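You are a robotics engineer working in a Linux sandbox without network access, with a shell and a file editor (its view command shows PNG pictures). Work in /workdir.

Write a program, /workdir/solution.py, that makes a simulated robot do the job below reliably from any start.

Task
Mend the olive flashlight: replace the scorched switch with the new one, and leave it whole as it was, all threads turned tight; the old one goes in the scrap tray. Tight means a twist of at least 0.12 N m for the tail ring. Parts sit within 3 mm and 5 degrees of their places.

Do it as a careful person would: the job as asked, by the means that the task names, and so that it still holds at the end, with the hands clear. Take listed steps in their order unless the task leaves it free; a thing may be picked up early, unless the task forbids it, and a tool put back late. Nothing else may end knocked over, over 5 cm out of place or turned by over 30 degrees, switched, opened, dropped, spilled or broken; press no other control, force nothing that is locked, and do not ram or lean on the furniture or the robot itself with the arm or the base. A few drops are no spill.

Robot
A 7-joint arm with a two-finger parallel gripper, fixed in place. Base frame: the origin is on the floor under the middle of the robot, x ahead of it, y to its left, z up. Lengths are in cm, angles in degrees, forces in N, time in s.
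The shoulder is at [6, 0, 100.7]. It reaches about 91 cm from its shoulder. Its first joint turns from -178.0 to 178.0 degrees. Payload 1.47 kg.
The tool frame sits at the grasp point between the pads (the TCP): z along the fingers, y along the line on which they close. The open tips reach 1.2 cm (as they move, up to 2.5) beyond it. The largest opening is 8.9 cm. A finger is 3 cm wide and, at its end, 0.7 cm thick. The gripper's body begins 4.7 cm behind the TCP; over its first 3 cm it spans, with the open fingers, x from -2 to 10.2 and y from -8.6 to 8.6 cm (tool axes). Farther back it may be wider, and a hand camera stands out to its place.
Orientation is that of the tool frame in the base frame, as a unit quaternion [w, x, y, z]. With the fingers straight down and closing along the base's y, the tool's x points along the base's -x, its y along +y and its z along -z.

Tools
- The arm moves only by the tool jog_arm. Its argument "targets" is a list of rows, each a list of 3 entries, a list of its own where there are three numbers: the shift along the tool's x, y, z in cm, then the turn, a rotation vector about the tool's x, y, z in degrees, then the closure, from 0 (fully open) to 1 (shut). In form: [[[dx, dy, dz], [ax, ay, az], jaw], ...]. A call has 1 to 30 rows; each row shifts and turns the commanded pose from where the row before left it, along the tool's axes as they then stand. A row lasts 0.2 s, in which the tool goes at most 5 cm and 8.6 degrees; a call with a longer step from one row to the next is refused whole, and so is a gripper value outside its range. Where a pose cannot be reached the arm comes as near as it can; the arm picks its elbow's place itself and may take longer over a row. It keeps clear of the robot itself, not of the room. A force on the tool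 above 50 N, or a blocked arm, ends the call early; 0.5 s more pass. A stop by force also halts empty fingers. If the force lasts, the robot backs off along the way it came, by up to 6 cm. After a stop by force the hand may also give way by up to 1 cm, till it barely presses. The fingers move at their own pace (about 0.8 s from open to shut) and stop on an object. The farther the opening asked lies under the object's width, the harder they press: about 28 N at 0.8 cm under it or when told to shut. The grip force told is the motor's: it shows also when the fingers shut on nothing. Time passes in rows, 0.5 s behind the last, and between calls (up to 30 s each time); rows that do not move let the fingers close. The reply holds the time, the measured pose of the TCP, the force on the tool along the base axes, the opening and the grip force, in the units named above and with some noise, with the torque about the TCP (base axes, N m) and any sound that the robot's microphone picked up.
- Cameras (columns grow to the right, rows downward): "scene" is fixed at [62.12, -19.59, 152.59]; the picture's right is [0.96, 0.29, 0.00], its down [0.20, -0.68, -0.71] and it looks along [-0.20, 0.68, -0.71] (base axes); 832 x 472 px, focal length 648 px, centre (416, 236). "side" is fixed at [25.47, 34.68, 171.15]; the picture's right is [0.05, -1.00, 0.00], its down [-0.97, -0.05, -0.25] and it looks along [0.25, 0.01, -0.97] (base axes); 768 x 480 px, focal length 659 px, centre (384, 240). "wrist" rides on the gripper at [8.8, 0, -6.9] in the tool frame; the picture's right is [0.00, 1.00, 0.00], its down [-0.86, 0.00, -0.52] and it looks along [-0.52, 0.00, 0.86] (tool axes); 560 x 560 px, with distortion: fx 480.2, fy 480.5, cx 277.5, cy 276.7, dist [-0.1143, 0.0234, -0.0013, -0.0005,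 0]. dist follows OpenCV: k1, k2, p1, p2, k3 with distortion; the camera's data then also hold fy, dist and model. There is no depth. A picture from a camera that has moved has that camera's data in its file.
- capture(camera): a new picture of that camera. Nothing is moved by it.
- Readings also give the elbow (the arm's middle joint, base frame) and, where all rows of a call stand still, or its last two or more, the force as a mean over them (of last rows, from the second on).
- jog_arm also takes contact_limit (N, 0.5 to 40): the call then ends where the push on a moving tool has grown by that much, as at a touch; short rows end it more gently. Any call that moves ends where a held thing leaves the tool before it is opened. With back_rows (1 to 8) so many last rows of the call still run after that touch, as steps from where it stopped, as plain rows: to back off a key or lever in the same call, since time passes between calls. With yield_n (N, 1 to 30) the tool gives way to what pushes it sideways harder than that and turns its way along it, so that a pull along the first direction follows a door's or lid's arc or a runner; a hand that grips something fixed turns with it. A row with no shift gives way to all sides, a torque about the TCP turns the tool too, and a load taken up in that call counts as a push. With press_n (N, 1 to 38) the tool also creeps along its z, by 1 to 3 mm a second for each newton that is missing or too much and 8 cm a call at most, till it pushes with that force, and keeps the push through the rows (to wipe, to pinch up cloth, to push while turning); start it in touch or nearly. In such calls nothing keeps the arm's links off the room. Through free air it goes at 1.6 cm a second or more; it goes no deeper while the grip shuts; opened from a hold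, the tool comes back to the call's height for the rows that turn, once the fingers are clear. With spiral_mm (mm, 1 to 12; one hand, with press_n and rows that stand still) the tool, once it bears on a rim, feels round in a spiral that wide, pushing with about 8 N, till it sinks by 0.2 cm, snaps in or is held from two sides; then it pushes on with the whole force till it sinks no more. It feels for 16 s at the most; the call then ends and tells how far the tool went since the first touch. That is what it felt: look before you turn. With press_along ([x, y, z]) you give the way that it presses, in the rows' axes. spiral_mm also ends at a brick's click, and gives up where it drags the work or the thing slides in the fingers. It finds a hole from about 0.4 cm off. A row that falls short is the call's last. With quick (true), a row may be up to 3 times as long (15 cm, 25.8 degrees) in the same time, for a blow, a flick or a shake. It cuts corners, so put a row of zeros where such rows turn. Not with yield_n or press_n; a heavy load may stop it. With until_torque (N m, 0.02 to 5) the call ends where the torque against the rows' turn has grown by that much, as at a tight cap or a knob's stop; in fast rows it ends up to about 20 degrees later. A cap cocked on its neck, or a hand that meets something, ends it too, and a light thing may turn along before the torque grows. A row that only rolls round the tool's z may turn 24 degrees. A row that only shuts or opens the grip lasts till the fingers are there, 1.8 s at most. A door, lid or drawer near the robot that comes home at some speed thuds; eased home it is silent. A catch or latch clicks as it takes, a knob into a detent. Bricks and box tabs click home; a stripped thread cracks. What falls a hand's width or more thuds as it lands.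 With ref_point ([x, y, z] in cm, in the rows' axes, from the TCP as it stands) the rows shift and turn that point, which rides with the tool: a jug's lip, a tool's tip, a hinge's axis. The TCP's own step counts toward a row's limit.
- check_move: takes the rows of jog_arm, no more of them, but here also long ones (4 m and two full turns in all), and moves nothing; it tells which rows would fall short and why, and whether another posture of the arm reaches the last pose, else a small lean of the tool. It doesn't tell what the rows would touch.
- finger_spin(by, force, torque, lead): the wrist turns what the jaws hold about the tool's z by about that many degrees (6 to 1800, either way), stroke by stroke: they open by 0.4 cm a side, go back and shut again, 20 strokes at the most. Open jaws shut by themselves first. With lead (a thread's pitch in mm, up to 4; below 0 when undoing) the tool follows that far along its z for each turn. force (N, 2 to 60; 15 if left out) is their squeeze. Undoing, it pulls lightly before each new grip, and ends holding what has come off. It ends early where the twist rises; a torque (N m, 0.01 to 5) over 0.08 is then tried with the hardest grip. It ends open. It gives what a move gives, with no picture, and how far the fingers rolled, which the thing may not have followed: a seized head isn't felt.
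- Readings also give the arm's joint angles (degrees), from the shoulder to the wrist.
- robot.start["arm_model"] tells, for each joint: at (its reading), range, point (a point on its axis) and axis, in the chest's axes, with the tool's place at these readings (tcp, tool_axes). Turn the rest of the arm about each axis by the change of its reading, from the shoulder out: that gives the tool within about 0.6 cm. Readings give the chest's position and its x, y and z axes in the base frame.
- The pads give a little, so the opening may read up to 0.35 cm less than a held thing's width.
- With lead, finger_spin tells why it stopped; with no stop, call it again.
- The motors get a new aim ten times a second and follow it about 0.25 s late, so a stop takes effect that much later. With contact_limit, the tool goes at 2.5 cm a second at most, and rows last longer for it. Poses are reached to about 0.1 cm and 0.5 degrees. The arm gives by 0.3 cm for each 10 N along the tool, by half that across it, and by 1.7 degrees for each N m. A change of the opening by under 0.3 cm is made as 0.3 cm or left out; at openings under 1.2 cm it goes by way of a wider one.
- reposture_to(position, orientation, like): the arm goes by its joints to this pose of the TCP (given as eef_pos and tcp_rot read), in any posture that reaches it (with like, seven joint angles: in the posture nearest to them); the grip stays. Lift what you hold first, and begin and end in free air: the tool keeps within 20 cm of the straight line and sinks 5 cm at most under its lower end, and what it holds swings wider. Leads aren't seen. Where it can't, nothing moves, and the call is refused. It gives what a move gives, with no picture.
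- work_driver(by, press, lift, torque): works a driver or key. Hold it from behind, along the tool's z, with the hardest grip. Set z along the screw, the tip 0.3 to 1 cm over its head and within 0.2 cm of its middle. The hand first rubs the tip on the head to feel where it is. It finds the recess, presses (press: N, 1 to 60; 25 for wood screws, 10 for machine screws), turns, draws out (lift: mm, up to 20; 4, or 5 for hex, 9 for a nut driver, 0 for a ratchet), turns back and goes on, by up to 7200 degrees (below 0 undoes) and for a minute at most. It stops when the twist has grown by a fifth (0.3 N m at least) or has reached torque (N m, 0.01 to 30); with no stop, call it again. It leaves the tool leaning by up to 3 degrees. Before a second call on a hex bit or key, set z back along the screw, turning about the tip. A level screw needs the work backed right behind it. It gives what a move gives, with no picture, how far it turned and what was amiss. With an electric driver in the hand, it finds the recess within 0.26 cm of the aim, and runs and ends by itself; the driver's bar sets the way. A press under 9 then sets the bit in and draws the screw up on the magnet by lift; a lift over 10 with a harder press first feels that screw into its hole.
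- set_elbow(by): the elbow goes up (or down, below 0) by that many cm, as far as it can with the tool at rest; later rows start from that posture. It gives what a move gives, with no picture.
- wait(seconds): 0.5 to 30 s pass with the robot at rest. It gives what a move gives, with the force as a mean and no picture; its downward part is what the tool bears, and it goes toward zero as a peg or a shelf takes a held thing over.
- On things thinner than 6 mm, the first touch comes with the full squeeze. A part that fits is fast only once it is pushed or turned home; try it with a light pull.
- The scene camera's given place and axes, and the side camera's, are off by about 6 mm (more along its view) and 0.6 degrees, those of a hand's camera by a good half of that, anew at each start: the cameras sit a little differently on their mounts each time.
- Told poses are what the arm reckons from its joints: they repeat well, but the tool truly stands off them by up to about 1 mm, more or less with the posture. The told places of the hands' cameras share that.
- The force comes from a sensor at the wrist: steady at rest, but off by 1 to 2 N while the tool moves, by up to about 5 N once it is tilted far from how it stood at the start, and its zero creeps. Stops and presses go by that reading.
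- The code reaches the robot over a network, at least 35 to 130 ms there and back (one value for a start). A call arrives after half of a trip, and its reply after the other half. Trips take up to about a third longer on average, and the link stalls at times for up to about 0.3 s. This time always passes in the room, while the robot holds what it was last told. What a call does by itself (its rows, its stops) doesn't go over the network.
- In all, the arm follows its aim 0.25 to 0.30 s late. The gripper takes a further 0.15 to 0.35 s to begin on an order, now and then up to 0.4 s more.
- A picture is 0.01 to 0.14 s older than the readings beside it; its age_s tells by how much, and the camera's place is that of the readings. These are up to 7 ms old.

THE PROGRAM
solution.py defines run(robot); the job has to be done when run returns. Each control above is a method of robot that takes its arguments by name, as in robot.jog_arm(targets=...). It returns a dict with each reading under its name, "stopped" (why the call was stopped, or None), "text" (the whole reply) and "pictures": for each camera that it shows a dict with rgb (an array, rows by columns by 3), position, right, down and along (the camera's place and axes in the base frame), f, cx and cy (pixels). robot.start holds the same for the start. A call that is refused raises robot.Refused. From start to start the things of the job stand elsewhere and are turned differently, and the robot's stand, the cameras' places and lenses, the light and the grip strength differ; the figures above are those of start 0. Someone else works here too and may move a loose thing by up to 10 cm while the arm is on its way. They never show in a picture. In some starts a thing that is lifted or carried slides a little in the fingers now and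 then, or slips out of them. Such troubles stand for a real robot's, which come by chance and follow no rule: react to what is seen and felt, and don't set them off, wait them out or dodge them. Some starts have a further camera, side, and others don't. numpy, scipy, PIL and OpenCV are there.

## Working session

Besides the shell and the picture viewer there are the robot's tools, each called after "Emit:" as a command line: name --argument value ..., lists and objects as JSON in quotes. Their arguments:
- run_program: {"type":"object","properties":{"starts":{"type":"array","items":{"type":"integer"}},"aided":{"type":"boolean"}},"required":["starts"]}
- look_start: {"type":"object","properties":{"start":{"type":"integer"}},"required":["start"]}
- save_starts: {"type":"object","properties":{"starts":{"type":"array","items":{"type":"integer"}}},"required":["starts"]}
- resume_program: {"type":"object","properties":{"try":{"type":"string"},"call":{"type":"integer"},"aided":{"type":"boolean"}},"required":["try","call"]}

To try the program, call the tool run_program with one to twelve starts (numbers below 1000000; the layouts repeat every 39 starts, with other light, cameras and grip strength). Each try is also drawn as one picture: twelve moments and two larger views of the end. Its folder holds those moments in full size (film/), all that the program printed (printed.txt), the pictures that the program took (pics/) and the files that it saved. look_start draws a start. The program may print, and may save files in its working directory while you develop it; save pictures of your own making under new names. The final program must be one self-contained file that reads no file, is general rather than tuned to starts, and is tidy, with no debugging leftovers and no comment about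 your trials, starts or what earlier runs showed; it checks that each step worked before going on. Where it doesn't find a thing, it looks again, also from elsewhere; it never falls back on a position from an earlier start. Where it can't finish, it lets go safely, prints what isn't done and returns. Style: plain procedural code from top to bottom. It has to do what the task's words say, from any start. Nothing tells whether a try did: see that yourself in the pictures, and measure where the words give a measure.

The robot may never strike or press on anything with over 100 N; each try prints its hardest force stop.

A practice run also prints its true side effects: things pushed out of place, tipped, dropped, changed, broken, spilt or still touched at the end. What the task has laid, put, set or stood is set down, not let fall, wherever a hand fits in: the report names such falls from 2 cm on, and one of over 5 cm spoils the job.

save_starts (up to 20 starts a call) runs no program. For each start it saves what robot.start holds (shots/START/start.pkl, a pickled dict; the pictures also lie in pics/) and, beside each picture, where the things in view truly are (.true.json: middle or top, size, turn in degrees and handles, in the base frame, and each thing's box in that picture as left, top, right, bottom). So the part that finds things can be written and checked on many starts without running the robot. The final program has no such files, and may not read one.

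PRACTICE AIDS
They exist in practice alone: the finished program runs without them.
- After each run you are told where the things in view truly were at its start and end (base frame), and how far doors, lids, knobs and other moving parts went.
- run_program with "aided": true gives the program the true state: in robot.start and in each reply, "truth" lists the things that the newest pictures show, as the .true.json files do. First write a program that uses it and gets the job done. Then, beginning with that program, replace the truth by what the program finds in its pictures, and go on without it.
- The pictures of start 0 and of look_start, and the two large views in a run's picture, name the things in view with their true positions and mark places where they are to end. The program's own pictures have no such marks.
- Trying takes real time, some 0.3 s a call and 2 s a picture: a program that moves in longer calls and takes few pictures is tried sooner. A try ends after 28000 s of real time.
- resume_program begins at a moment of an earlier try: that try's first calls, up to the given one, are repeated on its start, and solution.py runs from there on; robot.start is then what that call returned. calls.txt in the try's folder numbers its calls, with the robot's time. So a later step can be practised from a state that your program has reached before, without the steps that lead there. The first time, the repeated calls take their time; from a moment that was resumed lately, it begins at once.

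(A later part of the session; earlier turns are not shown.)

```bash
cd /workdir && sed -n 1,460p solution.py
```

```text
"""Mends the olive flashlight: ring, boot and spacer off, switches exchanged, all put back and tightened.

Lengths are in cm. The parts are solids of revolution, so each is found by fitting its outline to pictures.
A body is (shape, foot, axis): the shape's name, the middle of its lower end and its unit axis.
"""
from types import SimpleNamespace

import cv2
import numpy as np
from scipy.spatial.transform import Rotation

UP = np.array([0.0, 0.0, 1.0])
WIDEST = 8.9

# Colours as log(red / green) and log(blue / green), with their spreads.
NOTHING, OTHER, DARK, WOOD, WHITE, OLIVE, ORANGE, RED, GOLD, BLUE, BROWN = range(11)
HUES = {WOOD: (0.13, -0.27, 0.045, 0.06), WHITE: (0.02, -0.05, 0.06, 0.07), OLIVE: (-0.06, -0.55, 0.08, 0.13),
        ORANGE: (0.64, -0.78, 0.11, 0.19), RED: (0.83, -0.08, 0.18, 0.1), GOLD: (0.27, -0.66, 0.08, 0.13),
        BLUE: (-0.42, 0.24, 0.13, 0.1)}

# What else a colour may show as, in shade or blended with its neighbour.
KIN = {GOLD: (ORANGE,), RED: (ORANGE,), BROWN: (DARK, GOLD, WOOD)}

# Shapes as coaxial pieces: low, high, outer radius below, outer radius above, inner radius, colour.
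SHAPES = {
    "tail ring": [(0.05, 2.35, 1.79, 1.79, 1.52, OLIVE), (2.35, 2.5, 1.79, 1.64, 0.86, OLIVE)],
    "boot": [(0, 0.28, 0.68, 0.68, 0.38, ORANGE), (0.28, 0.42, 1.16, 1.16, 0, ORANGE),
             (0.42, 1.38, 0.79, 0.73, 0, ORANGE)],
    "spacer": [(0.07, 1.13, 1.15, 1.15, 0.74, WHITE)],
    "new switch": [(0, 0.6, 0.25, 0.38, 0, GOLD), (0.6, 0.8, 1.17, 1.17, 0, RED),
                   (0.6, 0.8, 1.17, 1.17, 0.97, GOLD), (0.8, 1.71, 0.69, 0.69, 0, WHITE),
                   (1.71, 2.07, 0.21, 0.21, 0, DARK)],
    "old switch": [(0, 0.6, 0.25, 0.38, 0, OTHER), (0.6, 0.8, 1.17, 1.17, 0, BROWN),
                   (0.72, 0.8, 1.14, 1.14, 0.97, GOLD), (0.8, 1.71, 0.69, 0.69, 0, DARK),
                   (1.71, 2.07, 0.21, 0.21, 0, DARK)],
    "neck": [(-0.07, 0.85, 1.46, 1.46, 1.29, OTHER), (0.3, 0.63, 1.29, 1.29, 0.88, WHITE)],
    "tail": [(0, 2.35, 1.79, 1.79, 0, OLIVE), (2.35, 2.5, 1.79, 1.64, 0, OLIVE), (2.5, 3.12, 0.77, 0.74, 0, ORANGE)],
    "nest": [(0, 0.8, 1.0, 1.0, 0.6, WHITE)],
}

# The tilts at which a loose part can lie, and the height of its foot over the neck's when it is in its seat.
RESTS = {"tail ring": (0, 90, 180), "boot": (0, 30, 90, 115, 180), "spacer": (0, 90), "nest": (0,),
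         "new switch": (0, 33, 118, 145), "old switch": (0, 33, 118, 145)}
SEATS = {"neck": 0.0, "tail": 0.0, "old switch": 0.0, "new switch": 0.0, "spacer": 0.8, "boot": 1.78, "tail ring": 0.5}

# The score from which a part counts as found; grey things with straight edges come close to the spacer's look.
FOUND = {"tail ring": 0.48, "boot": 0.48, "spacer": 0.6, "new switch": 0.43, "old switch": 0.48}

# How far over a part's foot the finger tips end, the opening that they come with, and the one that they close to.
GRIPS = {"tail ring": (0.35, 5.0, 2.8), "boot": (0.7, 3.0, 0.85), "spacer": (0.35, 3.6, 1.6),
         "old switch": (1.1, 2.8, 0.7), "new switch": (1.0, 2.8, 0.7)}
PITCH, TORQUE = 0.15, 0.25

# How far the hand can lean about its closing line near the bench, with the camera down and with it up.
LEANS = (-35, 60)

# Heights over the bench, and the sides of the flat things on it.
NECK_HEIGHT, SOCKET_HEIGHT, PLATE_HEIGHT, MAT_HEIGHT, TRAY_FLOOR, TRAY_RIM = 11.8, 2.6, 0.8, 0.6, 0.4, 2.4
PLATE_SIDES, MAT_SIDES, TRAY_SIDES = (9.6, 9.6), (10.4, 15), (10.3, 12.3)
CELL, CELLS = 0.25, 360

# How far from an outline its edges are sought, round by round of a fit.
FINE_SPANS = (0.15, 0.1, 0.07, 0.05)
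SPANS = (0.25, 0.18, 0.12, 0.08, 0.05, 0.05)
WIDE_SPANS = (0.7, 0.6, 0.5, 0.4, 0.3, 0.2, 0.12, 0.07, 0.05)

state = SimpleNamespace()


# ---------------------------------------------------------------- geometry

def unit(vector):
    return np.asarray(vector, float) / max(np.linalg.norm(vector), 1e-9)


def turn(rotvec):
    return Rotation.from_rotvec(rotvec).as_matrix()


def rotvec_of(rotation):
    return Rotation.from_matrix(rotation).as_rotvec()


def degrees_between(a, b):
    return np.degrees(np.arccos(np.clip(a @ b, -1, 1)))


def heading(degrees):
    return np.array([np.cos(np.radians(degrees)), np.sin(np.radians(degrees)), 0.0])


def frame_of(axis):
    side = unit(np.cross((0, 1, 0) if abs(axis[2]) > 0.9 else UP, axis))
    return np.column_stack([side, np.cross(axis, side), axis])


def length_of(shape):
    return SHAPES[shape][-1][1]


def radius_of(shape):
    return max(piece[2] for piece in SHAPES[shape])


def middle_of(body):
    shape, foot, axis = body
    return foot + axis * length_of(shape) / 2


def depth_below_middle(shape, axis):
    """How far the lowest point of a part lies under its middle."""
    corners = np.array([c for low, high, below, above, *_ in SHAPES[shape] for c in ((below, low), (above, high))])
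    return np.max(corners[:, 0] * np.hypot(axis[0], axis[1]) - (corners[:, 1] - length_of(shape) / 2) * axis[2])


def tip_reach(opening):
    """How far the finger tips stand beyond the TCP."""
    return float(np.interp(opening, [0, 1.5, 3, 4, 5, 7, WIDEST], [2.42, 2.52, 2.48, 2.4, 2.28, 1.85, 1.23]))


# ---------------------------------------------------------------- pictures

def hue_of(rgb):
    logs = np.log(rgb + 8)
    return logs[..., ::2] - logs[..., 1:2]


def colour_cast(rgb):
    """A camera's colour cast, read off the wood of the bench."""
    pixels = cv2.blur(np.asarray(rgb, np.float32), (3, 3))[::4, ::4].reshape(-1, 3)
    hues = hue_of(pixels[(pixels.max(1) > 70) & (pixels.max(1) < 245)]) - (0.13, -0.255)
    cast = np.zeros(2)
    for radius in (0.2, 0.13, 0.09):
        near = np.linalg.norm(hues - cast, axis=1) < radius
        cast = np.median(hues[near], 0) if near.any() else cast
    return cast.astype(np.float32)


def read_picture(shot, cast):
    """A picture with its camera model, its colour labels and the channels in which edges are sought."""
    rgb = cv2.GaussianBlur(np.asarray(shot["rgb"], np.float32), (0, 0), 0.7)
    hue = hue_of(rgb) - cast
    misfit = np.stack([((hue[..., 0] - r) / dr) ** 2 + ((hue[..., 1] - b) / db) ** 2 for r, b, dr, db in HUES.values()])
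    labels = np.where(misfit.min(0) < 8, np.array(list(HUES))[misfit.argmin(0)], OTHER).astype(np.uint8)
    labels[(rgb.max(2) < 55) & np.isin(labels, (OTHER, WOOD, WHITE))] = DARK
    labels[(rgb.max(2) < 70) & np.isin(labels, (OTHER, ORANGE, GOLD))] = BROWN
    mixed = cv2.transform(rgb, np.array([[1 / 3, 1 / 3, 1 / 3], [0.9, -0.9, 0], [0.45, 0.45, -0.9]]))
    return SimpleNamespace(labels=labels, mixed=mixed, eye=np.array(shot["position"], float),
                           axes=np.column_stack([shot["right"], shot["down"], shot["along"]]),
                           focal=np.array([shot["f"], shot.get("fy", shot["f"])]),
                           centre=np.array([shot["cx"], shot["cy"]]), dist=shot.get("dist", np.zeros(5)))


def remounted(pic, mount):
    """The picture with its camera shifted and turned about the camera's own axes."""
    return SimpleNamespace(**{**vars(pic), "eye": pic.eye + pic.axes @ mount[:3], "axes": pic.axes @ turn(mount[3:])})


def project(pic, points):
    p = (points - pic.eye) @ pic.axes
    x, y = (np.clip(p[..., i] / np.maximum(p[..., 2], 0.01), -1.2, 1.2) for i in (0, 1))
    k1, k2, p1, p2, k3 = pic.dist
    r2 = x * x + y * y
    gain = 1 + r2 * (k1 + r2 * (k2 + r2 * k3))
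    u = x * gain + 2 * p1 * x * y + p2 * (r2 + 2 * x * x)
    v = y * gain + 2 * p2 * x * y + p1 * (r2 + 2 * y * y)
    return np.stack([u, v], -1) * pic.focal + pic.centre


def ray_of(pic, pixel):
    flat = cv2.undistortPoints(np.reshape((pixel - pic.centre) / pic.focal, (1, 1, 2)), np.eye(3), pic.dist)
    return unit(pic.axes @ (*flat.ravel(), 1))


def blanked(pic, *solids):
    """The picture with convex solids, each given by its corners, marked as showing nothing."""
    labels = pic.labels.copy()
    for corners in solids:
        cv2.fillConvexPoly(labels, cv2.convexHull(np.rint(project(pic, corners)).astype(np.int32)), NOTHING)
    return SimpleNamespace(**{**vars(pic), "labels": labels})


def finger_solids(place, axes, opening):
    gap, tip = opening / 2 - 0.04, tip_reach(opening) + 0.12
    return [place + np.array([(x, side * (gap + y), z) for x in (-1.55, 1.62) for y in widths
                              for z in (-4, -2, front)]) @ axes.T
            for side in (-1, 1) for widths, front in (((0, 0.95), tip), ((0, 1.5), tip - 1.3), ((0.3, 3), tip - 3))]


def solid_round(foot, axis, rims):
    """Corners of a round solid with the given (radius, height) rims."""
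    return np.array([foot + frame_of(axis) @ (radius * heading(angle) + height * UP)
                     for radius, height in rims for angle in range(0, 360, 20)])


def labels_at(pic, points):
    """The colour label at which each point shows; NOTHING outside the picture."""
    u, v = np.moveaxis(np.rint(project(pic, points)).astype(int), -1, 0)
    rows, columns = pic.labels.shape
    seen = (u > 2) & (v > 2) & (u < columns - 3) & (v < rows - 3)
    return np.where(seen, pic.labels[np.clip(v, 0, rows - 1), np.clip(u, 0, columns - 1)], NOTHING)


# ---------------------------------------------------------------- fitting shapes to pictures

def section_of(pieces):
    """A shape's half section as a raster of colours, 0.02 cm a cell, from 0.2 cm under its foot."""
    height, radius = np.mgrid[-0.19:3.4:0.02, 0.01:2:0.02]
    section = np.zeros(height.shape, np.uint8)
    for low, high, below, above, inner, colour in pieces:
        outer = np.interp(height, (low, high), (below, above))
        section[(height > low) & (height < high) & (radius > inner) & (radius < outer)] = colour
    return section


SECTIONS = {shape: section_of(pieces) for shape, pieces in SHAPES.items()}
CORES = {shape: cv2.erode(section, np.ones((3, 3))) for shape, section in SECTIONS.items()}


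def trace(body, points, eye, sections, start):
    """The colour of the body on each line from a point towards the eye, counted from start cm along it."""
    shape, foot, axis = body
    ways = (eye - points) / np.linalg.norm(eye - points, axis=1, keepdims=True)
    along = ((middle_of(body) - points) * ways).sum(1)[:, None] + np.arange(2.3, -2.3, -0.06)
    p, d = (points - foot) @ frame_of(axis), ways @ frame_of(axis)
    x, y, z = (p[:, i, None] + along * d[:, i, None] for i in range(3))
    rows, columns = sections[shape].shape
    hits = sections[shape][np.clip((z + 0.2) * 50, 0, rows - 1).astype(int),
                           np.minimum(np.hypot(x, y) * 50, columns - 1).astype(int)] * (along > start)
    return hits[np.arange(len(points)), (hits > 0).argmax(1)]


def outline(body, pic, others):
    """Points and tangents of those rims and flanks of a body that the picture can show."""
    shape, foot, axis = body
    frame = frame_of(axis)
    eye = (pic.eye - foot) @ frame
    rims, rows = set(), []
    for low, high, below, above, inner, _ in SHAPES[shape]:
        rims |= {(below, low), (above, high), (inner, low), (inner, high)}
        if np.hypot(eye[0], eye[1]) > below:
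            for angle in np.arctan2(eye[1], eye[0]) + np.array([-1, 1]) * np.arccos(below / np.hypot(eye[0], eye[1])):
                rows += [(below + (above - below) * (h - low) / (high - low), angle, h, 1)
                         for h in np.arange(low + 0.1, high - 0.06, 0.15)]
    for radius, height in sorted(rims):
        rows += [(radius, angle, height, 0) for angle in np.linspace(0, 2 * np.pi, int(radius * 40), endpoint=False)]
    radius, angle, height, flank = np.array(rows).T
    points = foot + np.column_stack([radius * np.cos(angle), radius * np.sin(angle), height]) @ frame.T
    tangents = np.column_stack([-np.sin(angle) * (1 - flank), np.cos(angle) * (1 - flank), flank]) @ frame.T
    seen = np.flatnonzero(labels_at(pic, points) != NOTHING)
    for screen in (body, *others):
        seen = seen[trace(screen, points[seen], pic.eye, CORES, 0.02) == NOTHING]
    cells = np.floor(project(pic, points[seen]) / pic.focal * np.linalg.norm(eye) / 0.09) @ (1, 10000)
    seen = seen[np.unique(cells, return_index=True)[1]]
    return points[seen], tangents[seen]


def nearest_edges(pic, points, tangents, span):
    """For each outline point the edge found across it within span pixels: place, normal and strength."""
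    pixels = project(pic, points)
    along = project(pic, points + 0.01 * tangents) - pixels
    along /= np.linalg.norm(along, axis=1, keepdims=True) + 1e-9
    normals = along[:, ::-1] * (1, -1)
    steps = np.arange(-np.ceil(span) - 2, np.ceil(span) + 2.1, 0.5)
    left, profile, right = (
        cv2.remap(pic.mixed, ((pixels + aside * along)[:, None] + steps[:, None] * normals[:, None]).astype(np.float32),
                  None, cv2.INTER_LINEAR, borderMode=cv2.BORDER_REPLICATE) for aside in (-1, 0, 1))
    slope = np.linalg.norm(profile[:, 2:] - profile[:, :-2], axis=2)
    before, middle, after, steps = slope[:, :-2], slope[:, 1:-1], slope[:, 2:], steps[2:-2]
    grain = (0.04 * (profile[:, 2:-2, 0] + 30)) ** 2 + ((right - left)[:, 2:-2] ** 2).sum(2)
    strength = middle ** 2 / (middle ** 2 + grain) * (middle >= before) * (middle >= after)
    best = np.arange(len(points)), (strength * np.exp(-0.5 * (steps / (0.6 * span)) ** 2)).argmax(1)
    peak = (after - before)[best] / (2 * (2 * middle - before - after)[best] + 1e-6)
    return pixels + (steps[best[1]] + 0.5 * np.clip(peak, -0.5, 0.5))[:, None] * normals, normals, strength[best]


def fit_outline(pics, body, spread, others=(), spans=SPANS):
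    """Moves a body onto the edges in the pictures.

    spread holds how far it may plausibly move: x, y, z, two tilts, and optionally six for the camera's mount.
    Returns the body, the share of its outline that lies on edges, and the correction of the mount.
    """
    shape, foot, axis = body
    middle, sides = middle_of(body), frame_of(axis)[:, :2]
    spread = np.array(spread, float)
    change = np.zeros(len(spread))

    def carry(points, by):
        return middle + by[:3] + (points - middle) @ turn(sides @ by[3:5]).T

    def seen_from(pic, by):
        return remounted(pic, by[5:]) if len(by) > 5 else pic

    def misses(by):
        return np.concatenate([((project(seen_from(pic, by), carry(points, by)) - edges) * normals).sum(1)
                               for pic, points, edges, normals, _, _ in matches])

    for span in spans:
        rotation, matches = turn(sides @ change[3:5]), []
        for pic in pics:
            view = seen_from(pic, change)
            points, tangents = outline((shape, carry(foot, change), rotation @ axis), view, others)
            if len(points) >= 12:
                pixels = max(1.5, span * pic.focal[0] / np.linalg.norm(middle - pic.eye))
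                matches.append((pic, middle + (points - middle - change[:3]) @ rotation,
                                *nearest_edges(view, points, tangents, pixels), np.full(len(points), 0.4 * pixels)))
        if not matches:
            return body, 0.0, np.zeros(6)
        strength, scale = (np.concatenate([match[i] for match in matches]) for i in (4, 5))
        miss, step = misses(change), np.zeros(len(change))
        slopes = np.column_stack([(misses(change + nudge) - miss) / 1e-4 for nudge in 1e-4 * np.eye(len(change))])
        for _ in range(4):
            weighted = slopes.T * 0.1 * strength / (1 + ((miss + slopes @ step) / scale) ** 2)
            step = -np.linalg.solve(weighted @ slopes + np.diag(spread ** -2), weighted @ miss + change / spread ** 2)
        change = change + step
    backing = strength * np.exp(-0.5 * (miss + slopes @ step) ** 2)
    around = np.concatenate([edges - edges.mean(0) for _, _, edges, *_ in matches])
    sectors = np.floor(np.arctan2(*around.T) / np.pi * 3)
    support = np.mean([np.sqrt(backing[sectors == sector].mean()) for sector in set(sectors)]) ** 2
    return (shape, carry(foot, change), turn(sides @ change[3:5]) @ axis), support, change[5:]


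def match_colours(pic, body, reach=0.0, others=()):
    """Slides a body across the view, by up to reach cm, to where its colours show best.

    Returns the shift, a score (own colours found, less those that go on outside the outline) and the share in view.
    """
    middle = middle_of(body)
    across = frame_of(unit(pic.eye - middle))[:, :2]
    half, slack = int(max(SHAPES[body[0]][0][2], 1.3) / 0.12) + 8, int(reach / 0.12)
    steps = 0.12 * np.arange(-half - slack, half + slack + 1)
    grid = middle + np.stack(np.meshgrid(steps, steps), -1) @ across.T
    seen = labels_at(pic, grid)
    for other in others:
        if (other[1] - middle) @ (pic.eye - middle) > 0:
            seen[trace(other, grid.reshape(-1, 3), pic.eye, SECTIONS, 0).reshape(seen.shape) != NOTHING] = NOTHING
    inner = grid[slack:len(steps) - slack, slack:len(steps) - slack]
    model = trace(body, inner.reshape(-1, 3), pic.eye, SECTIONS, -9).reshape(inner.shape[:2])
    border = (cv2.dilate(model, np.ones((9, 9))) > 0) & (cv2.dilate(model, np.ones((3, 3))) == 0)

    def overlap(image, template):
        return cv2.matchTemplate(image.astype(np.float32), template.astype(np.float32), cv2.TM_CCORR)

    def shares(template, labels):
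        in_view = overlap(seen != NOTHING, template) + 3
        return np.array([overlap(seen == label, template) / in_view for label in labels])

    weights = {colour: np.sqrt((model == colour).sum()) for colour in np.unique(model) if colour > OTHER}
    score = np.zeros((2 * slack + 1,) * 2)
    for colour, weight in weights.items():
        labels = (colour, *KIN.get(colour, ()))
        gain = np.maximum(shares(model == colour, labels) - shares(border, labels), 0).sum(0)
        score += gain * weight / sum(weights.values())
    row, column = np.unravel_index(score.argmax(), score.shape)
    shown = overlap(seen != NOTHING, model != NOTHING)[row, column] / (model != NOTHING).sum()
    return across @ (column - slack, row - slack) * 0.12, score.max(), shown


# ---------------------------------------------------------------- the arm

class Trouble(Exception):
    """The job cannot be carried on."""


class Mishap(Exception):
    """A step went wrong in a way that a fresh look and another try can mend."""


def note(reply):
    """Keeps the newest readings, and notices when the held part is gone."""
    state.reply = reply
    if state.held and (reply["opening"] < state.opening + 0.12 or "left the tool" in (reply["stopped"] or "")):
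        shape = state.held[0]
        state.held, state.last_seen[shape] = None, pose()[0]
        raise Mishap(f"the {shape} slipped from the fingers")
    return reply


def pose():
    return np.array(state.reply["eef_pos"], float), Rotation.from_quat(np.roll(state.reply["tcp_rot"], -1)).as_matrix()


def pointing(way, azimuth):
    """Tool axes with z along way, tipped there from straight down with x towards the azimuth."""
    level = np.column_stack([heading(azimuth), heading(azimuth - 90), -UP])
    return turn(unit(np.cross(-UP, way)) * np.radians(degrees_between(-UP, way))) @ level


def bearing(point):
    return np.degrees(np.arctan2(point[1] - state.shoulder[1], point[0] - state.shoulder[0]))


def roll_for(place, axes):
    """About where the last joint stands at a pose."""
    return (bearing(place - 25 * axes[:, 2]) - np.degrees(np.arctan2(axes[1, 1], axes[0, 1])) + 90) % 360 - 180


def read_arm_model(start):
    model, origin, axes = start["arm_model"], np.array(start["chest position"]), np.array(start["chest axes"])
    state.pivots = origin + np.array(model["point"] + [model["tcp"]]) @ axes
    state.hinges = np.array([unit(axis) for axis in model["axis"]]) @ axes
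    state.rest, state.rest_axes = np.array(model["at"]), (np.array(model["tool_axes"]) @ axes).T
    state.limits, state.shoulder = np.array(model["range"]), state.pivots[0]


def arm_at(joints):
    """The joints' points with the TCP last, their axes, and the tool's axes."""
    rotation, points, hinges = np.eye(3), [state.pivots[0]], []
    for i, own in enumerate(turn(state.hinges * np.radians(joints - state.rest)[:, None])):
        hinges.append(rotation @ state.hinges[i])
        rotation = rotation @ own
        points.append(points[-1] + rotation @ (state.pivots[i + 1] - state.pivots[i]))
    return np.array(points), np.array(hinges), rotation @ state.rest_axes


def joints_for(place, axes):
    """Joint angles with the elbow up that reach the pose with room to spare, or None."""
    joints = np.array([bearing(place - 25 * axes[:, 2]), 20, 0, 90, 0, 70, roll_for(place, axes)])
    free = [0, 1, 3, 4, 5, 6]
    for _ in range(25):
        points, hinges, reached = arm_at(joints)
        miss = np.r_[place - points[-1], 30 * rotvec_of(axes @ reached.T)]
        if np.linalg.norm(miss) < 0.02:
            inside = (joints > state.limits[:, 0] + 10).all() and (joints < state.limits[:, 1] - 10).all()
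            return joints if inside and joints[3] > 24 and joints[5] > 12 else None
        slopes = np.c_[np.cross(hinges, points[-1] - points[:-1]), 30 * hinges][free]
        step = np.degrees(np.linalg.solve(slopes @ slopes.T + np.eye(6), slopes @ miss))
        joints[free] += step / max(1, np.abs(step).max() / 25)
    return None


def closure():
    return float(np.clip(1 - state.opening / WIDEST, 0, 1))


def grip(opening):
    state.opening = opening
    return note(state.robot.jog_arm(targets=[[[0, 0, 0], [0, 0, 0], closure()]]))["opening"]


def move(place, axes=None, step=2.5, **limits):
    """Moves the tool in a straight line; tells whether it got there."""
    start, start_axes = pose()
    axes = start_axes if axes is None else axes
    rotvec = rotvec_of(start_axes.T @ axes)
    count = int(max(np.linalg.norm(place - start) / step, np.degrees(np.linalg.norm(rotvec)) / 8)) + 1
    rows = [[((place - start) / count @ start_axes @ turn(rotvec * i / count)).tolist(),
             np.degrees(rotvec / count).tolist(), closure()] for i in range(count)]
    for first in range(0, count, 30):
        if note(state.robot.jog_arm(targets=rows[first:first + 30], **limits))["stopped"]:
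            return False
    return np.linalg.norm(pose()[0] - place) < 0.3


def settle(place, axes):
    """Moves to a nearby pose and trims off what is left."""
    for _ in range(3):
        arrived = move(place, axes, step=1.5, contact_limit=10)
        if not arrived or np.linalg.norm(pose()[0] - place) < 0.035:
            break
```

```bash
cd /workdir && sed -n 460,900p solution.py
```

```text
            break
    return arrived


def feel(place, force):
    """Creeps towards a place; tells whether something was touched on the way."""
    return not move(place, step=0.1, contact_limit=force)


def roll(degrees, rise=0.0):
    """Turns the tool about its own axis, clockwise as seen from above, while it rises evenly."""
    count = int(np.ceil(abs(degrees) / 20))
    rows = [[[0, 0, -rise / count], [0, 0, degrees / count], closure()]] * count
    return not note(state.robot.jog_arm(targets=rows))["stopped"]


def load():
    """The upward force on the resting tool."""
    return note(state.robot.wait(seconds=0.5))["mean force"][2]


def aloft(place):
    return np.array([place[0], place[1], max(place[2], state.neck[2] + 8.5)])


def rise():
    place = pose()[0]
    if aloft(place)[2] - place[2] > 0.5 and not move(aloft(place)):
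        move(aloft(pose()[0] - 6 * heading(bearing(place))))


def travel(place, axes):
    """Goes up over the flashlight's height, across by the joints with the elbow up, and down to a pose."""
    rise()
    joints = joints_for(aloft(place), axes)
    if joints is None:
        raise Mishap("a pose is out of reach")
    if np.abs(joints - state.reply["joint angles"]).max() > 1:
        quaternion = np.roll(Rotation.from_matrix(axes).as_quat(), 1)
        try:
            note(state.robot.reposture_to(position=aloft(place).tolist(), orientation=quaternion.tolist(),
                                          like=joints.tolist()))
        except state.robot.Refused:
            move(aloft(place), axes)
    if np.linalg.norm(pose()[0] - aloft(place)) > 1 or aloft(place)[2] > place[2] and not move(place, axes):
        raise Mishap("the arm did not get where it was sent")


# ---------------------------------------------------------------- the map of the bench

def map_points(height, every=1):
    """The map's cells as points at a height over the bench."""
    steps = (np.arange(0, CELLS, every) + every / 2) * CELL
    x, y = np.meshgrid(state.corner[0] + steps, state.corner[1] + steps, indexing="ij")
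    return np.stack([x, y, np.full(x.shape, state.corner[2] + height)], -1)


def cells_of(points):
    cells = np.clip(((points[..., :2] - state.corner[:2]) / CELL).astype(int), 0, CELLS - 1)
    return cells[..., 0], cells[..., 1]


def disc(radius):
    return cv2.getStructuringElement(cv2.MORPH_ELLIPSE, (2 * round(radius / CELL) + 1,) * 2)


def distance_from(point):
    return np.linalg.norm(map_points(0)[..., :2] - point[:2], axis=-1)


def depth_in(mask):
    return cv2.distanceTransform(mask.astype(np.uint8), cv2.DIST_L2, 5) * CELL


def hull_of(mask):
    cells = mask.astype(np.uint8)
    return cv2.fillConvexPoly(cells, cv2.convexHull(cv2.findNonZero(cells)), 1) > 0


def on_floor(point):
    return np.array([point[0], point[1], state.floor[cells_of(point)]])


def without_flashlight(pic):
    return blanked(pic, solid_round(state.neck, UP, ((2.75, SOCKET_HEIGHT - NECK_HEIGHT), (2.75, -7.5))),
                   solid_round(state.neck, UP, ((2.1, -8), (2.1, 2.6), (1, 3.4))))


def find_rectangle(pics, colour, height, sides, within=35):
    """The cells of the patch of one colour that comes nearest to the given sides, and by how much it misses them."""
    labels = np.array([labels_at(without_flashlight(pic), map_points(height)) for pic in pics])
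    patches = (labels == colour).sum(0) > 0.5 * (labels != NOTHING).sum(0)
    patches = (patches & (distance_from(state.neck) < within)).astype(np.uint8)
    cells, least = np.zeros(patches.shape, np.uint8), np.inf
    for contour in cv2.findContours(cv2.morphologyEx(patches, cv2.MORPH_OPEN, disc(0.5)), cv2.RETR_EXTERNAL,
                                    cv2.CHAIN_APPROX_SIMPLE)[0]:
        box = cv2.minAreaRect(contour)
        miss = np.abs((np.sort(box[1]) + 1) * CELL - sides).max()
        if miss < least and min(box[1]) * CELL > 3:
            cells, least = cv2.fillConvexPoly(0 * cells, np.rint(cv2.boxPoints(box)).astype(np.int32), 1), miss
    return cells > 0, least


def carve_clutter(pics):
    """Heights of what stands on the bench: each column ends where the bare bench shows through it.

    The gap between the work and the robot is left out, since what shows there is the robot's own stand.
    """
    bare = cv2.dilate((state.mat | state.tray | state.plate).astype(np.uint8), disc(1.5)) > 0
    solid, heights = np.ones((CELLS // 3,) * 2, bool), np.zeros((CELLS // 3,) * 2, np.float32)
    pics = [without_flashlight(pic) for pic in pics]
    for pic in pics:
        mottled = cv2.morphologyEx(pic.labels, cv2.MORPH_GRADIENT, np.ones((5, 5))) > 0
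        pic.labels[mottled & (cv2.erode(pic.labels, np.ones((5, 5))) != NOTHING)] = OTHER
    for height in np.arange(0, 17, 1.5):
        points, clear, seen = map_points(height, 3), 0, 0
        for pic in pics:
            labels = labels_at(pic, points)
            behind = points + (points - pic.eye) * height / (pic.eye[2] - points[0, 0, 2])
            clear = clear + ((labels == WOOD) | bare[cells_of(behind)] & np.isin(labels, (WHITE, RED, BLUE)))
            seen = seen + (labels != NOTHING)
        solid &= clear < np.clip(0.45 * seen, 1, 2)
        heights[solid] = height + 1.5
    heights = cv2.morphologyEx(heights, cv2.MORPH_OPEN, np.ones((3, 3)))
    heights[cv2.dilate(heights, np.ones((7, 7))) < 5] = 0
    heights = cv2.dilate(cv2.resize(heights, (CELLS, CELLS), interpolation=cv2.INTER_NEAREST), disc(0.75))
    work = bare | (distance_from(state.neck) < 7)
    gap = hull_of(work | (distance_from(state.shoulder) < 38)) & ~hull_of(work)
    return heights * ~(work | gap)


def draw_map():
    """Works out what parts can rest on, and what the hand has to keep off."""
    radius = distance_from(state.neck)
    floor = np.select([radius < 3.5, state.plate, state.tray, state.mat],
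                      [SOCKET_HEIGHT, PLATE_HEIGHT, TRAY_FLOOR, MAT_HEIGHT])
    fixed = np.select([radius < 2, radius < 2.6, state.tray & (depth_in(state.tray) < 1)],
                      [NECK_HEIGHT + 0.9, 4.5, TRAY_RIM])
    state.floor = state.corner[2] + floor
    state.heights = state.corner[2] + np.maximum.reduce([floor, fixed, state.clutter])


def loose_things(pic, body=None):
    """The cells in which a picture shows something lying about, apart from the given body."""
    pic = without_flashlight(pic)
    if body:
        radius = radius_of(body[0]) + 0.3
        pic = blanked(pic, solid_round(body[1], body[2], ((radius, -0.2), (radius, length_of(body[0]) + 0.2))))
    labels = labels_at(pic, map_points(MAT_HEIGHT))
    odd = ~np.isin(labels, (NOTHING, WOOD, BLUE))
    for cells, colour in ((state.plate, WHITE), (state.tray, RED)):
        odd &= (labels != colour) | (cv2.dilate(cells.astype(np.uint8), disc(1.5)) == 0)
    odd = cv2.morphologyEx(odd.astype(np.uint8), cv2.MORPH_OPEN, np.ones((2, 2)))
    return cv2.morphologyEx(cv2.morphologyEx(odd, cv2.MORPH_CLOSE, disc(0.75)), cv2.MORPH_OPEN, disc(0.5)) > 0


# ---------------------------------------------------------------- finding things in pictures

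def spot_tail(pic):
    """The ray to an orange button ringed with olive, and a rough range along it; None if none shows."""
    count, blobs, stats, centres = cv2.connectedComponentsWithStats((pic.labels == ORANGE).astype(np.uint8))
    best, found = 0.45, None
    for i in range(1, count):
        radius = np.sqrt(stats[i, cv2.CC_STAT_AREA] / np.pi) + 0.5
        around = np.rint([centres[i] + (1.45 * radius + 1) * heading(angle)[:2] for angle in range(0, 360, 10)])
        u, v = np.clip(around.astype(int), 0, np.array(blobs.shape[::-1]) - 1).T
        share = np.mean(pic.labels[v, u] == OLIVE)
        if radius > 3 and share > best:
            best, found = share, (pic.eye, ray_of(pic, centres[i]), 0.85 * pic.focal[0] / radius)
    return found


def meeting_point(sightings):
    """The point that agrees best with some (eye, ray, rough range) sightings."""
    weights = [np.eye(3) - np.outer(ray, ray) * (1 - (8 / reach) ** 2) for _, ray, reach in sightings]
    pulls = [weight @ (eye + ray * reach) for weight, (eye, ray, reach) in zip(weights, sightings)]
    return np.linalg.solve(sum(weights), sum(pulls))


def judged(pics, body, spread, others=()):
    """A body fitted to pictures, with a score from 0 to 1 for its edges and colours."""
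    body, support, _ = fit_outline(pics, body, spread, others)
    _, colours, shown = match_colours(pics[-1], body, others=others)
    return (0.6 * support + 0.4 * colours) * min(1, shown / 0.85), body


def best_of(fits):
    return max(fits, key=lambda fit: fit[0])


def axes_at(tilts):
    return [UP * np.cos(np.radians(tilt)) + heading(azimuth) * np.sin(np.radians(tilt))
            for tilt in tilts for azimuth in (range(0, 360, 30) if tilt % 180 else (0,))]


def laid_down(pic, shape, ground, axis):
    """A part lying on the ground with a given axis, slid to where its colours show best, with their score."""
    middle = ground + UP * depth_below_middle(shape, axis)
    shift, score, _ = match_colours(pic, (shape, middle - axis * length_of(shape) / 2, axis), 1.0)
    way = middle + shift - pic.eye
    middle = pic.eye + way * (middle[2] - pic.eye[2]) / way[2]
    return score + 0.1 * (abs(axis[2]) > 0.99), (shape, middle - axis * length_of(shape) / 2, axis)


def best_pose(pic, shape, ground, tilts, rise=0.12):
    """Tries the ways in which a part can lie near a point of the ground; returns the best score and body.

    A part may also lean on an edge, so a middling fit is tried again at the tilts around it.
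    """
    spread = (0.3, 0.3, rise, 0.12, 0.12)
    tries = sorted((laid_down(pic, shape, ground, axis) for axis in axes_at(tilts)), key=lambda entry: -entry[0])
    if tries[0][0] < 0.15:
        return 0.0, tries[0][1]
    fits = [judged([pic], body, spread) for _, body in tries[:5]]
    if 0.35 < best_of(fits)[0] < 0.68:
        for _, (_, _, axis) in sorted(fits, key=lambda fit: -fit[0])[:2]:
            leaning = [laid_down(pic, shape, ground, unit(axis + frame_of(axis) @ heading(azimuth) / 3))[1]
                       for azimuth in range(0, 360, 60)]
            fits += [(score - 0.03, body) for score, body in (judged([pic], body, spread) for body in leaning)]
    return best_of(fits)


def patches_like(pic, shape):
    """Points of the bench where a part's colours show in a patch of its size, best first."""
    points = map_points(0)
    points[..., 2] = state.floor + 0.9
    labels, radius = labels_at(pic, points), radius_of(shape)
    inner, outer = (disc(r) / disc(r).sum() for r in (radius, 2 * radius))
    response = np.zeros(labels.shape, np.float32)
    for colour in {label for *_, own in SHAPES[shape] for label in (own, *KIN.get(own, ()))} - {OTHER}:
        mask = (labels == colour).astype(np.float32)
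        response += np.maximum(cv2.filter2D(mask, -1, inner) - 1.7 * cv2.filter2D(mask, -1, outer), 0)
    response[state.clutter > 0] = 0
    found = []
    while len(found) < 6 and response.max() > 0.06:
        found.append(on_floor(points[np.unravel_index(response.argmax(), response.shape)]))
        response[distance_from(found[-1]) < 2] = 0
    return found


def find_part(pic, shape):
    """The best score and body of a part lying in view, where no other kind of thing fits better."""
    pic, best = without_flashlight(pic), (0.0, None)
    for ground in patches_like(pic, shape):
        score, body = best_pose(pic, shape, ground, RESTS[shape])
        if score > max(best[0], 0.35) and all(best_pose(pic, rival, ground, RESTS[rival])[0] < score
                                              for rival in RESTS if rival != shape):
            best = score, body
        if best[0] > 0.65:
            break
    return best


# ---------------------------------------------------------------- choosing poses

def hand_points(opening):
    """Points that fill the hand, in the tool's axes."""
    gap, (x, _, z) = opening / 2, state.wrist_eye
    boxes = [((-1.5, gap, 1.1), (1.5, gap + 0.75, 2.5)), ((-1.5, gap, -1), (1.5, gap + 1.5, 1.1)),
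             ((-1.7, gap, -4), (1.7, gap + 3.2, -1)), ((-2, 0, -9), (2, 5.6 + 0.68 * gap, -4)),
             ((-4, 0, -22), (4.4, 5.2, -4.5)), ((-5.8, 0, -12.3), (-4, 2.2, -7.7)),
             ((4, 0, z - 2.8), (x + 2.5, 2.3, z + 2.2))]
    grids = [np.meshgrid(*(np.linspace(a, b, int((b - a) / 1.4) + 2) for a, b in zip(*box))) for box in boxes]
    half = np.concatenate([np.stack(grid, -1).reshape(-1, 3) for grid in grids])
    return np.concatenate([half, half * (1, -1, 1)])


def widened(heights, margin):
    return cv2.dilate(heights.astype(np.float32), disc(margin))


def cheapest(options, opening, loose=False, back=0.0):
    """The best of some (cost, place, axes, ...) options that the arm reaches, also from back cm behind.

    Nearness to things, a far roll of the wrist and the roll of a failed try all add to the cost.
    """
    heights = np.maximum(state.heights, np.where(loose, state.floor + 2.2, 0))
    maps = [widened(heights, margin) for margin in (0.25, 0.75, 1.5, 3)]
    hand, ranked = hand_points(opening), []
    for cost, place, axes, *rest in options:
        points = place + np.concatenate([hand, hand - (0, 0, back)]) @ axes.T
        cells, wrist = cells_of(points), roll_for(place, axes)
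        depths = np.array([(layer[cells] - points[:, 2]).max() for layer in maps])
        cost += np.clip(depths, 0, 1.5) @ (12, 2, 1, 0.5) + abs(wrist - state.reply["joint angles"][6]) / 250
        cost += 3 * sum(abs(axes[:, 1] @ side) > 0.8 for side in state.tried)
        if depths[0] < 2.5:
            ranked.append((cost, place, axes, *rest))
    for _, place, axes, *rest in sorted(ranked, key=lambda option: option[0]):
        behind = place - back * axes[:, 2]
        postures = [joints_for(point, axes) for point in (place, aloft(place), aloft(behind))]
        if all(joints is not None for joints in postures):
            links = arm_at(postures[0])[0]
            links = np.concatenate([np.linspace(links[i], links[i + 1], 12) for i in (3, 5)])
            if (links[:, 2] - 7 > maps[-1][cells_of(links)]).all():
                return place, axes, *rest
    raise Mishap("the hand finds no room or reach")


def lowest_finger_corner(tips, axes, opening):
    return tips[2] - 1.5 * abs(axes[2, 0]) - (opening / 2 + 0.75) * abs(axes[2, 1])


def grasp_pose(body, side, skew):
    """The pose that closes on a part along side, turned about it by skew degrees off the part's axis.

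    A skewed grasp has the part near that corner of the fingers which is lowest when it is stood up again.
    Returns the place and axes, and how far the hand has to hold back to keep off the ground.
    """
    shape, foot, axis = body
    side = unit(side - axis * (side @ axis))
    way = turn(side * np.radians(skew)) @ -axis
    axes = np.column_stack([np.cross(side, way), side, way])
    tips, ground = foot + axis * GRIPS[shape][0], middle_of(body)[2] - depth_below_middle(shape, axis)
    if skew:
        low, high, *_ = max(SHAPES[shape], key=lambda piece: piece[2])
        pinch = foot + axis * (low + high) / 2
        if axis[2] > 0.95:
            pinch, ground = tips + axis * 0.5, tips[2] - 0.3
        tips = pinch + axes @ (0.8 * np.sign(skew), 0, 0.5)
    short = max(0, ground + 0.15 - lowest_finger_corner(tips, axes, opening_for(shape, skew))) / max(-way[2], 0.1)
    return tips - way * (short + tip_reach(GRIPS[shape][2] + 0.7)), axes, short


def opening_for(shape, skew):
    """The opening with which the fingers come to a part; it narrows after tries that failed."""
    return max(GRIPS[shape][1], 3.8 * bool(skew)) - 0.3 * min(len(state.tried), 3)


def grasp_options(body):
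    """Grasps along a part's axis, and skewed ones after which it can be stood up elsewhere."""
    tilt, options = degrees_between(body[2], UP), []
    level = unit(np.cross(UP, body[2])) if 2 < tilt < 178 else frame_of(body[2])[:, 0]
    for angle in range(0, 360, 15):
        side = turn(body[2] * np.radians(angle)) @ level
        for skew in range(-180, 180, 5) if abs(side[2]) < 0.15 else (0,):
            place, axes, short = grasp_pose(body, side, skew)
            lean = degrees_between(axes[:, 2], -UP)
            if lean < 58 and axes[2, 0] > -0.62 and short < 0.3:
                still_tilted = abs(skew - np.clip(skew, *LEANS))
                cost = 8 * bool(skew) + 0.08 * still_tilted + 3 * (still_tilted > 50)
                options.append((cost + 0.03 * lean + 2 * short + 3 * abs(side[2]), place, axes, skew))
    return options


def set_down_options(spots, upright):
    """Poses that put the held part on one of some (cost, spot), as nearly upright as they can if that is asked for."""
    shape, _, axis = state.held
    best, options = np.clip(np.degrees(np.arctan2(axis[0], -axis[2])), *LEANS) * upright, []
    for lean in np.unique(np.clip(best + np.arange(-30, 31, 6), *LEANS)):
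        awry = abs(lean - best)
        for azimuth in range(0, 360, 15):
            axes = pointing(-UP, azimuth) @ turn((0, np.radians(lean), 0))
            offset = UP * depth_below_middle(shape, axes @ axis) - axes @ middle_of(state.held)
            fall = max(0, -lowest_finger_corner(offset + 2.5 * axes[:, 2], axes, 0))
            cost = 0.08 * awry + upright * (0.15 * awry + 0.15 * min(awry, 12)) + 3 * fall
            options += [(cost + extra, spot + offset + fall * UP, axes) for extra, spot in spots]
    return options


def free_spots(pic):
    """The roomiest spots on the mat, or else on the bench between mat, fixture and tray, each with a cost.

    A part that had to be taken askew should not go back to where it lay, and one that is too far
    overturned to be stood up in one go needs a spot well within reach.
    """
    shape, _, axis = state.held
    things = state.mat | state.plate | state.tray
    bench = hull_of(things) & ~things & (state.clutter == 0)
    seen = labels_at(without_flashlight(pic), map_points(MAT_HEIGHT)) != NOTHING
    room = np.minimum(depth_in(~loose_things(pic, held_body())), depth_in(seen) + 1.5)
    merit = np.minimum(room, 4.2) + 0.08 * np.minimum(distance_from(state.neck), 15) + 1.2 * state.mat
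    merit -= 0.5 * np.maximum(distance_from(state.shoulder) - (61 if axis[2] > 0.3 else 67), 0)
    if degrees_between(axis, -UP) > 3:
        merit -= 2 * (distance_from(state.last_seen[shape]) < 4)
    free = (np.maximum(depth_in(state.mat), depth_in(bench)) > radius_of(shape) + 0.9) & (room > radius_of(shape) + 0.5)
    spots = []
    while free.any() and len(spots) < 4:
        cell = np.unravel_index(np.where(free, merit, -np.inf).argmax(), merit.shape)
        spots.append((-3 * merit[cell], on_floor(map_points(0)[cell])))
        free &= distance_from(spots[-1][1]) > 4
    if not spots:
        raise Trouble("there is no free spot to set a part down")
    return spots


# ---------------------------------------------------------------- looking

def picture(camera="wrist"):
    """A new picture, taken once the arm has come to rest."""
    note(state.robot.wait(seconds=0.5))
    shot = state.robot.capture(camera=camera)["pictures"][camera]
    pic = read_picture(shot, state.casts[camera])
    if camera == "wrist":
        pic = blanked(remounted(pic, state.mount), *finger_solids(*pose(), state.reply["opening"]))
    return pic


def look_at(point, height=0.0, roll_by=0):
    """A wrist picture of a point from above, with a free line of sight and the wrist rolled by about roll_by."""
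    options, screens = [], widened(state.heights, 1.5)
    for pull in range(0, 36, 4):
        inward = np.sign(45 - np.hypot(*(point - state.shoulder)[:2])) * heading(bearing(point))
        place = aloft((*(point + pull * inward)[:2], height))
        for azimuth in range(0, 360, 20):
            axes = pointing(unit(point - place), azimuth)
            sight = np.linspace(point, place + axes @ state.wrist_eye, 30)[4:]
            change = abs(roll_for(place, axes) - state.reply["joint angles"][6])
            cost = pull / 4 + abs(change - roll_by) / 40 + 4 * (screens[cells_of(sight)] > sight[:, 2]).any()
            options.append((cost, place, axes))
    travel(*cheapest(options, state.opening))
    return picture()


def look_at_stack(wrist=None):
    """A wrist picture from straight over the flashlight, with the last joint at about the given angle."""
    wrist = np.clip(state.reply["joint angles"][6], -150, 150) if wrist is None else wrist
    travel(aloft(state.neck), pointing(-UP, bearing(state.neck) - wrist))
    return picture()


def lay_out_map(neck):
    state.neck, state.corner = neck, neck - (CELL * CELLS / 2, CELL * CELLS / 2, NECK_HEIGHT)
    state.mat = state.tray = state.plate = np.zeros((CELLS, CELLS), bool)
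    state.clutter = np.zeros((CELLS, CELLS))
    draw_map()


def find_flashlight(pics):
    """Finds the tail in the given pictures, or else by looking around, and then from two sides with the wrist."""
    height = pose()[0][2]
    sightings = [s for s in map(spot_tail, pics) if s]
    for azimuth in (0, 40, -40, 80, -80):
        if not sightings:
            state.neck = np.array([*(state.shoulder + 48 * heading(azimuth))[:2], height - 8.5])
            travel(aloft(state.neck), pointing(-UP, azimuth + 150))
            sightings = [s for s in map(spot_tail, map(picture, state.casts)) if s]
    near = []
    for _ in range(5):
        if sightings and len(near) < 2:
            lay_out_map(meeting_point(sightings + near) - 2.9 * UP)
            near += [s for s in [spot_tail(look_at(state.neck, height - 4, 120 if near else 0))] if s]
```

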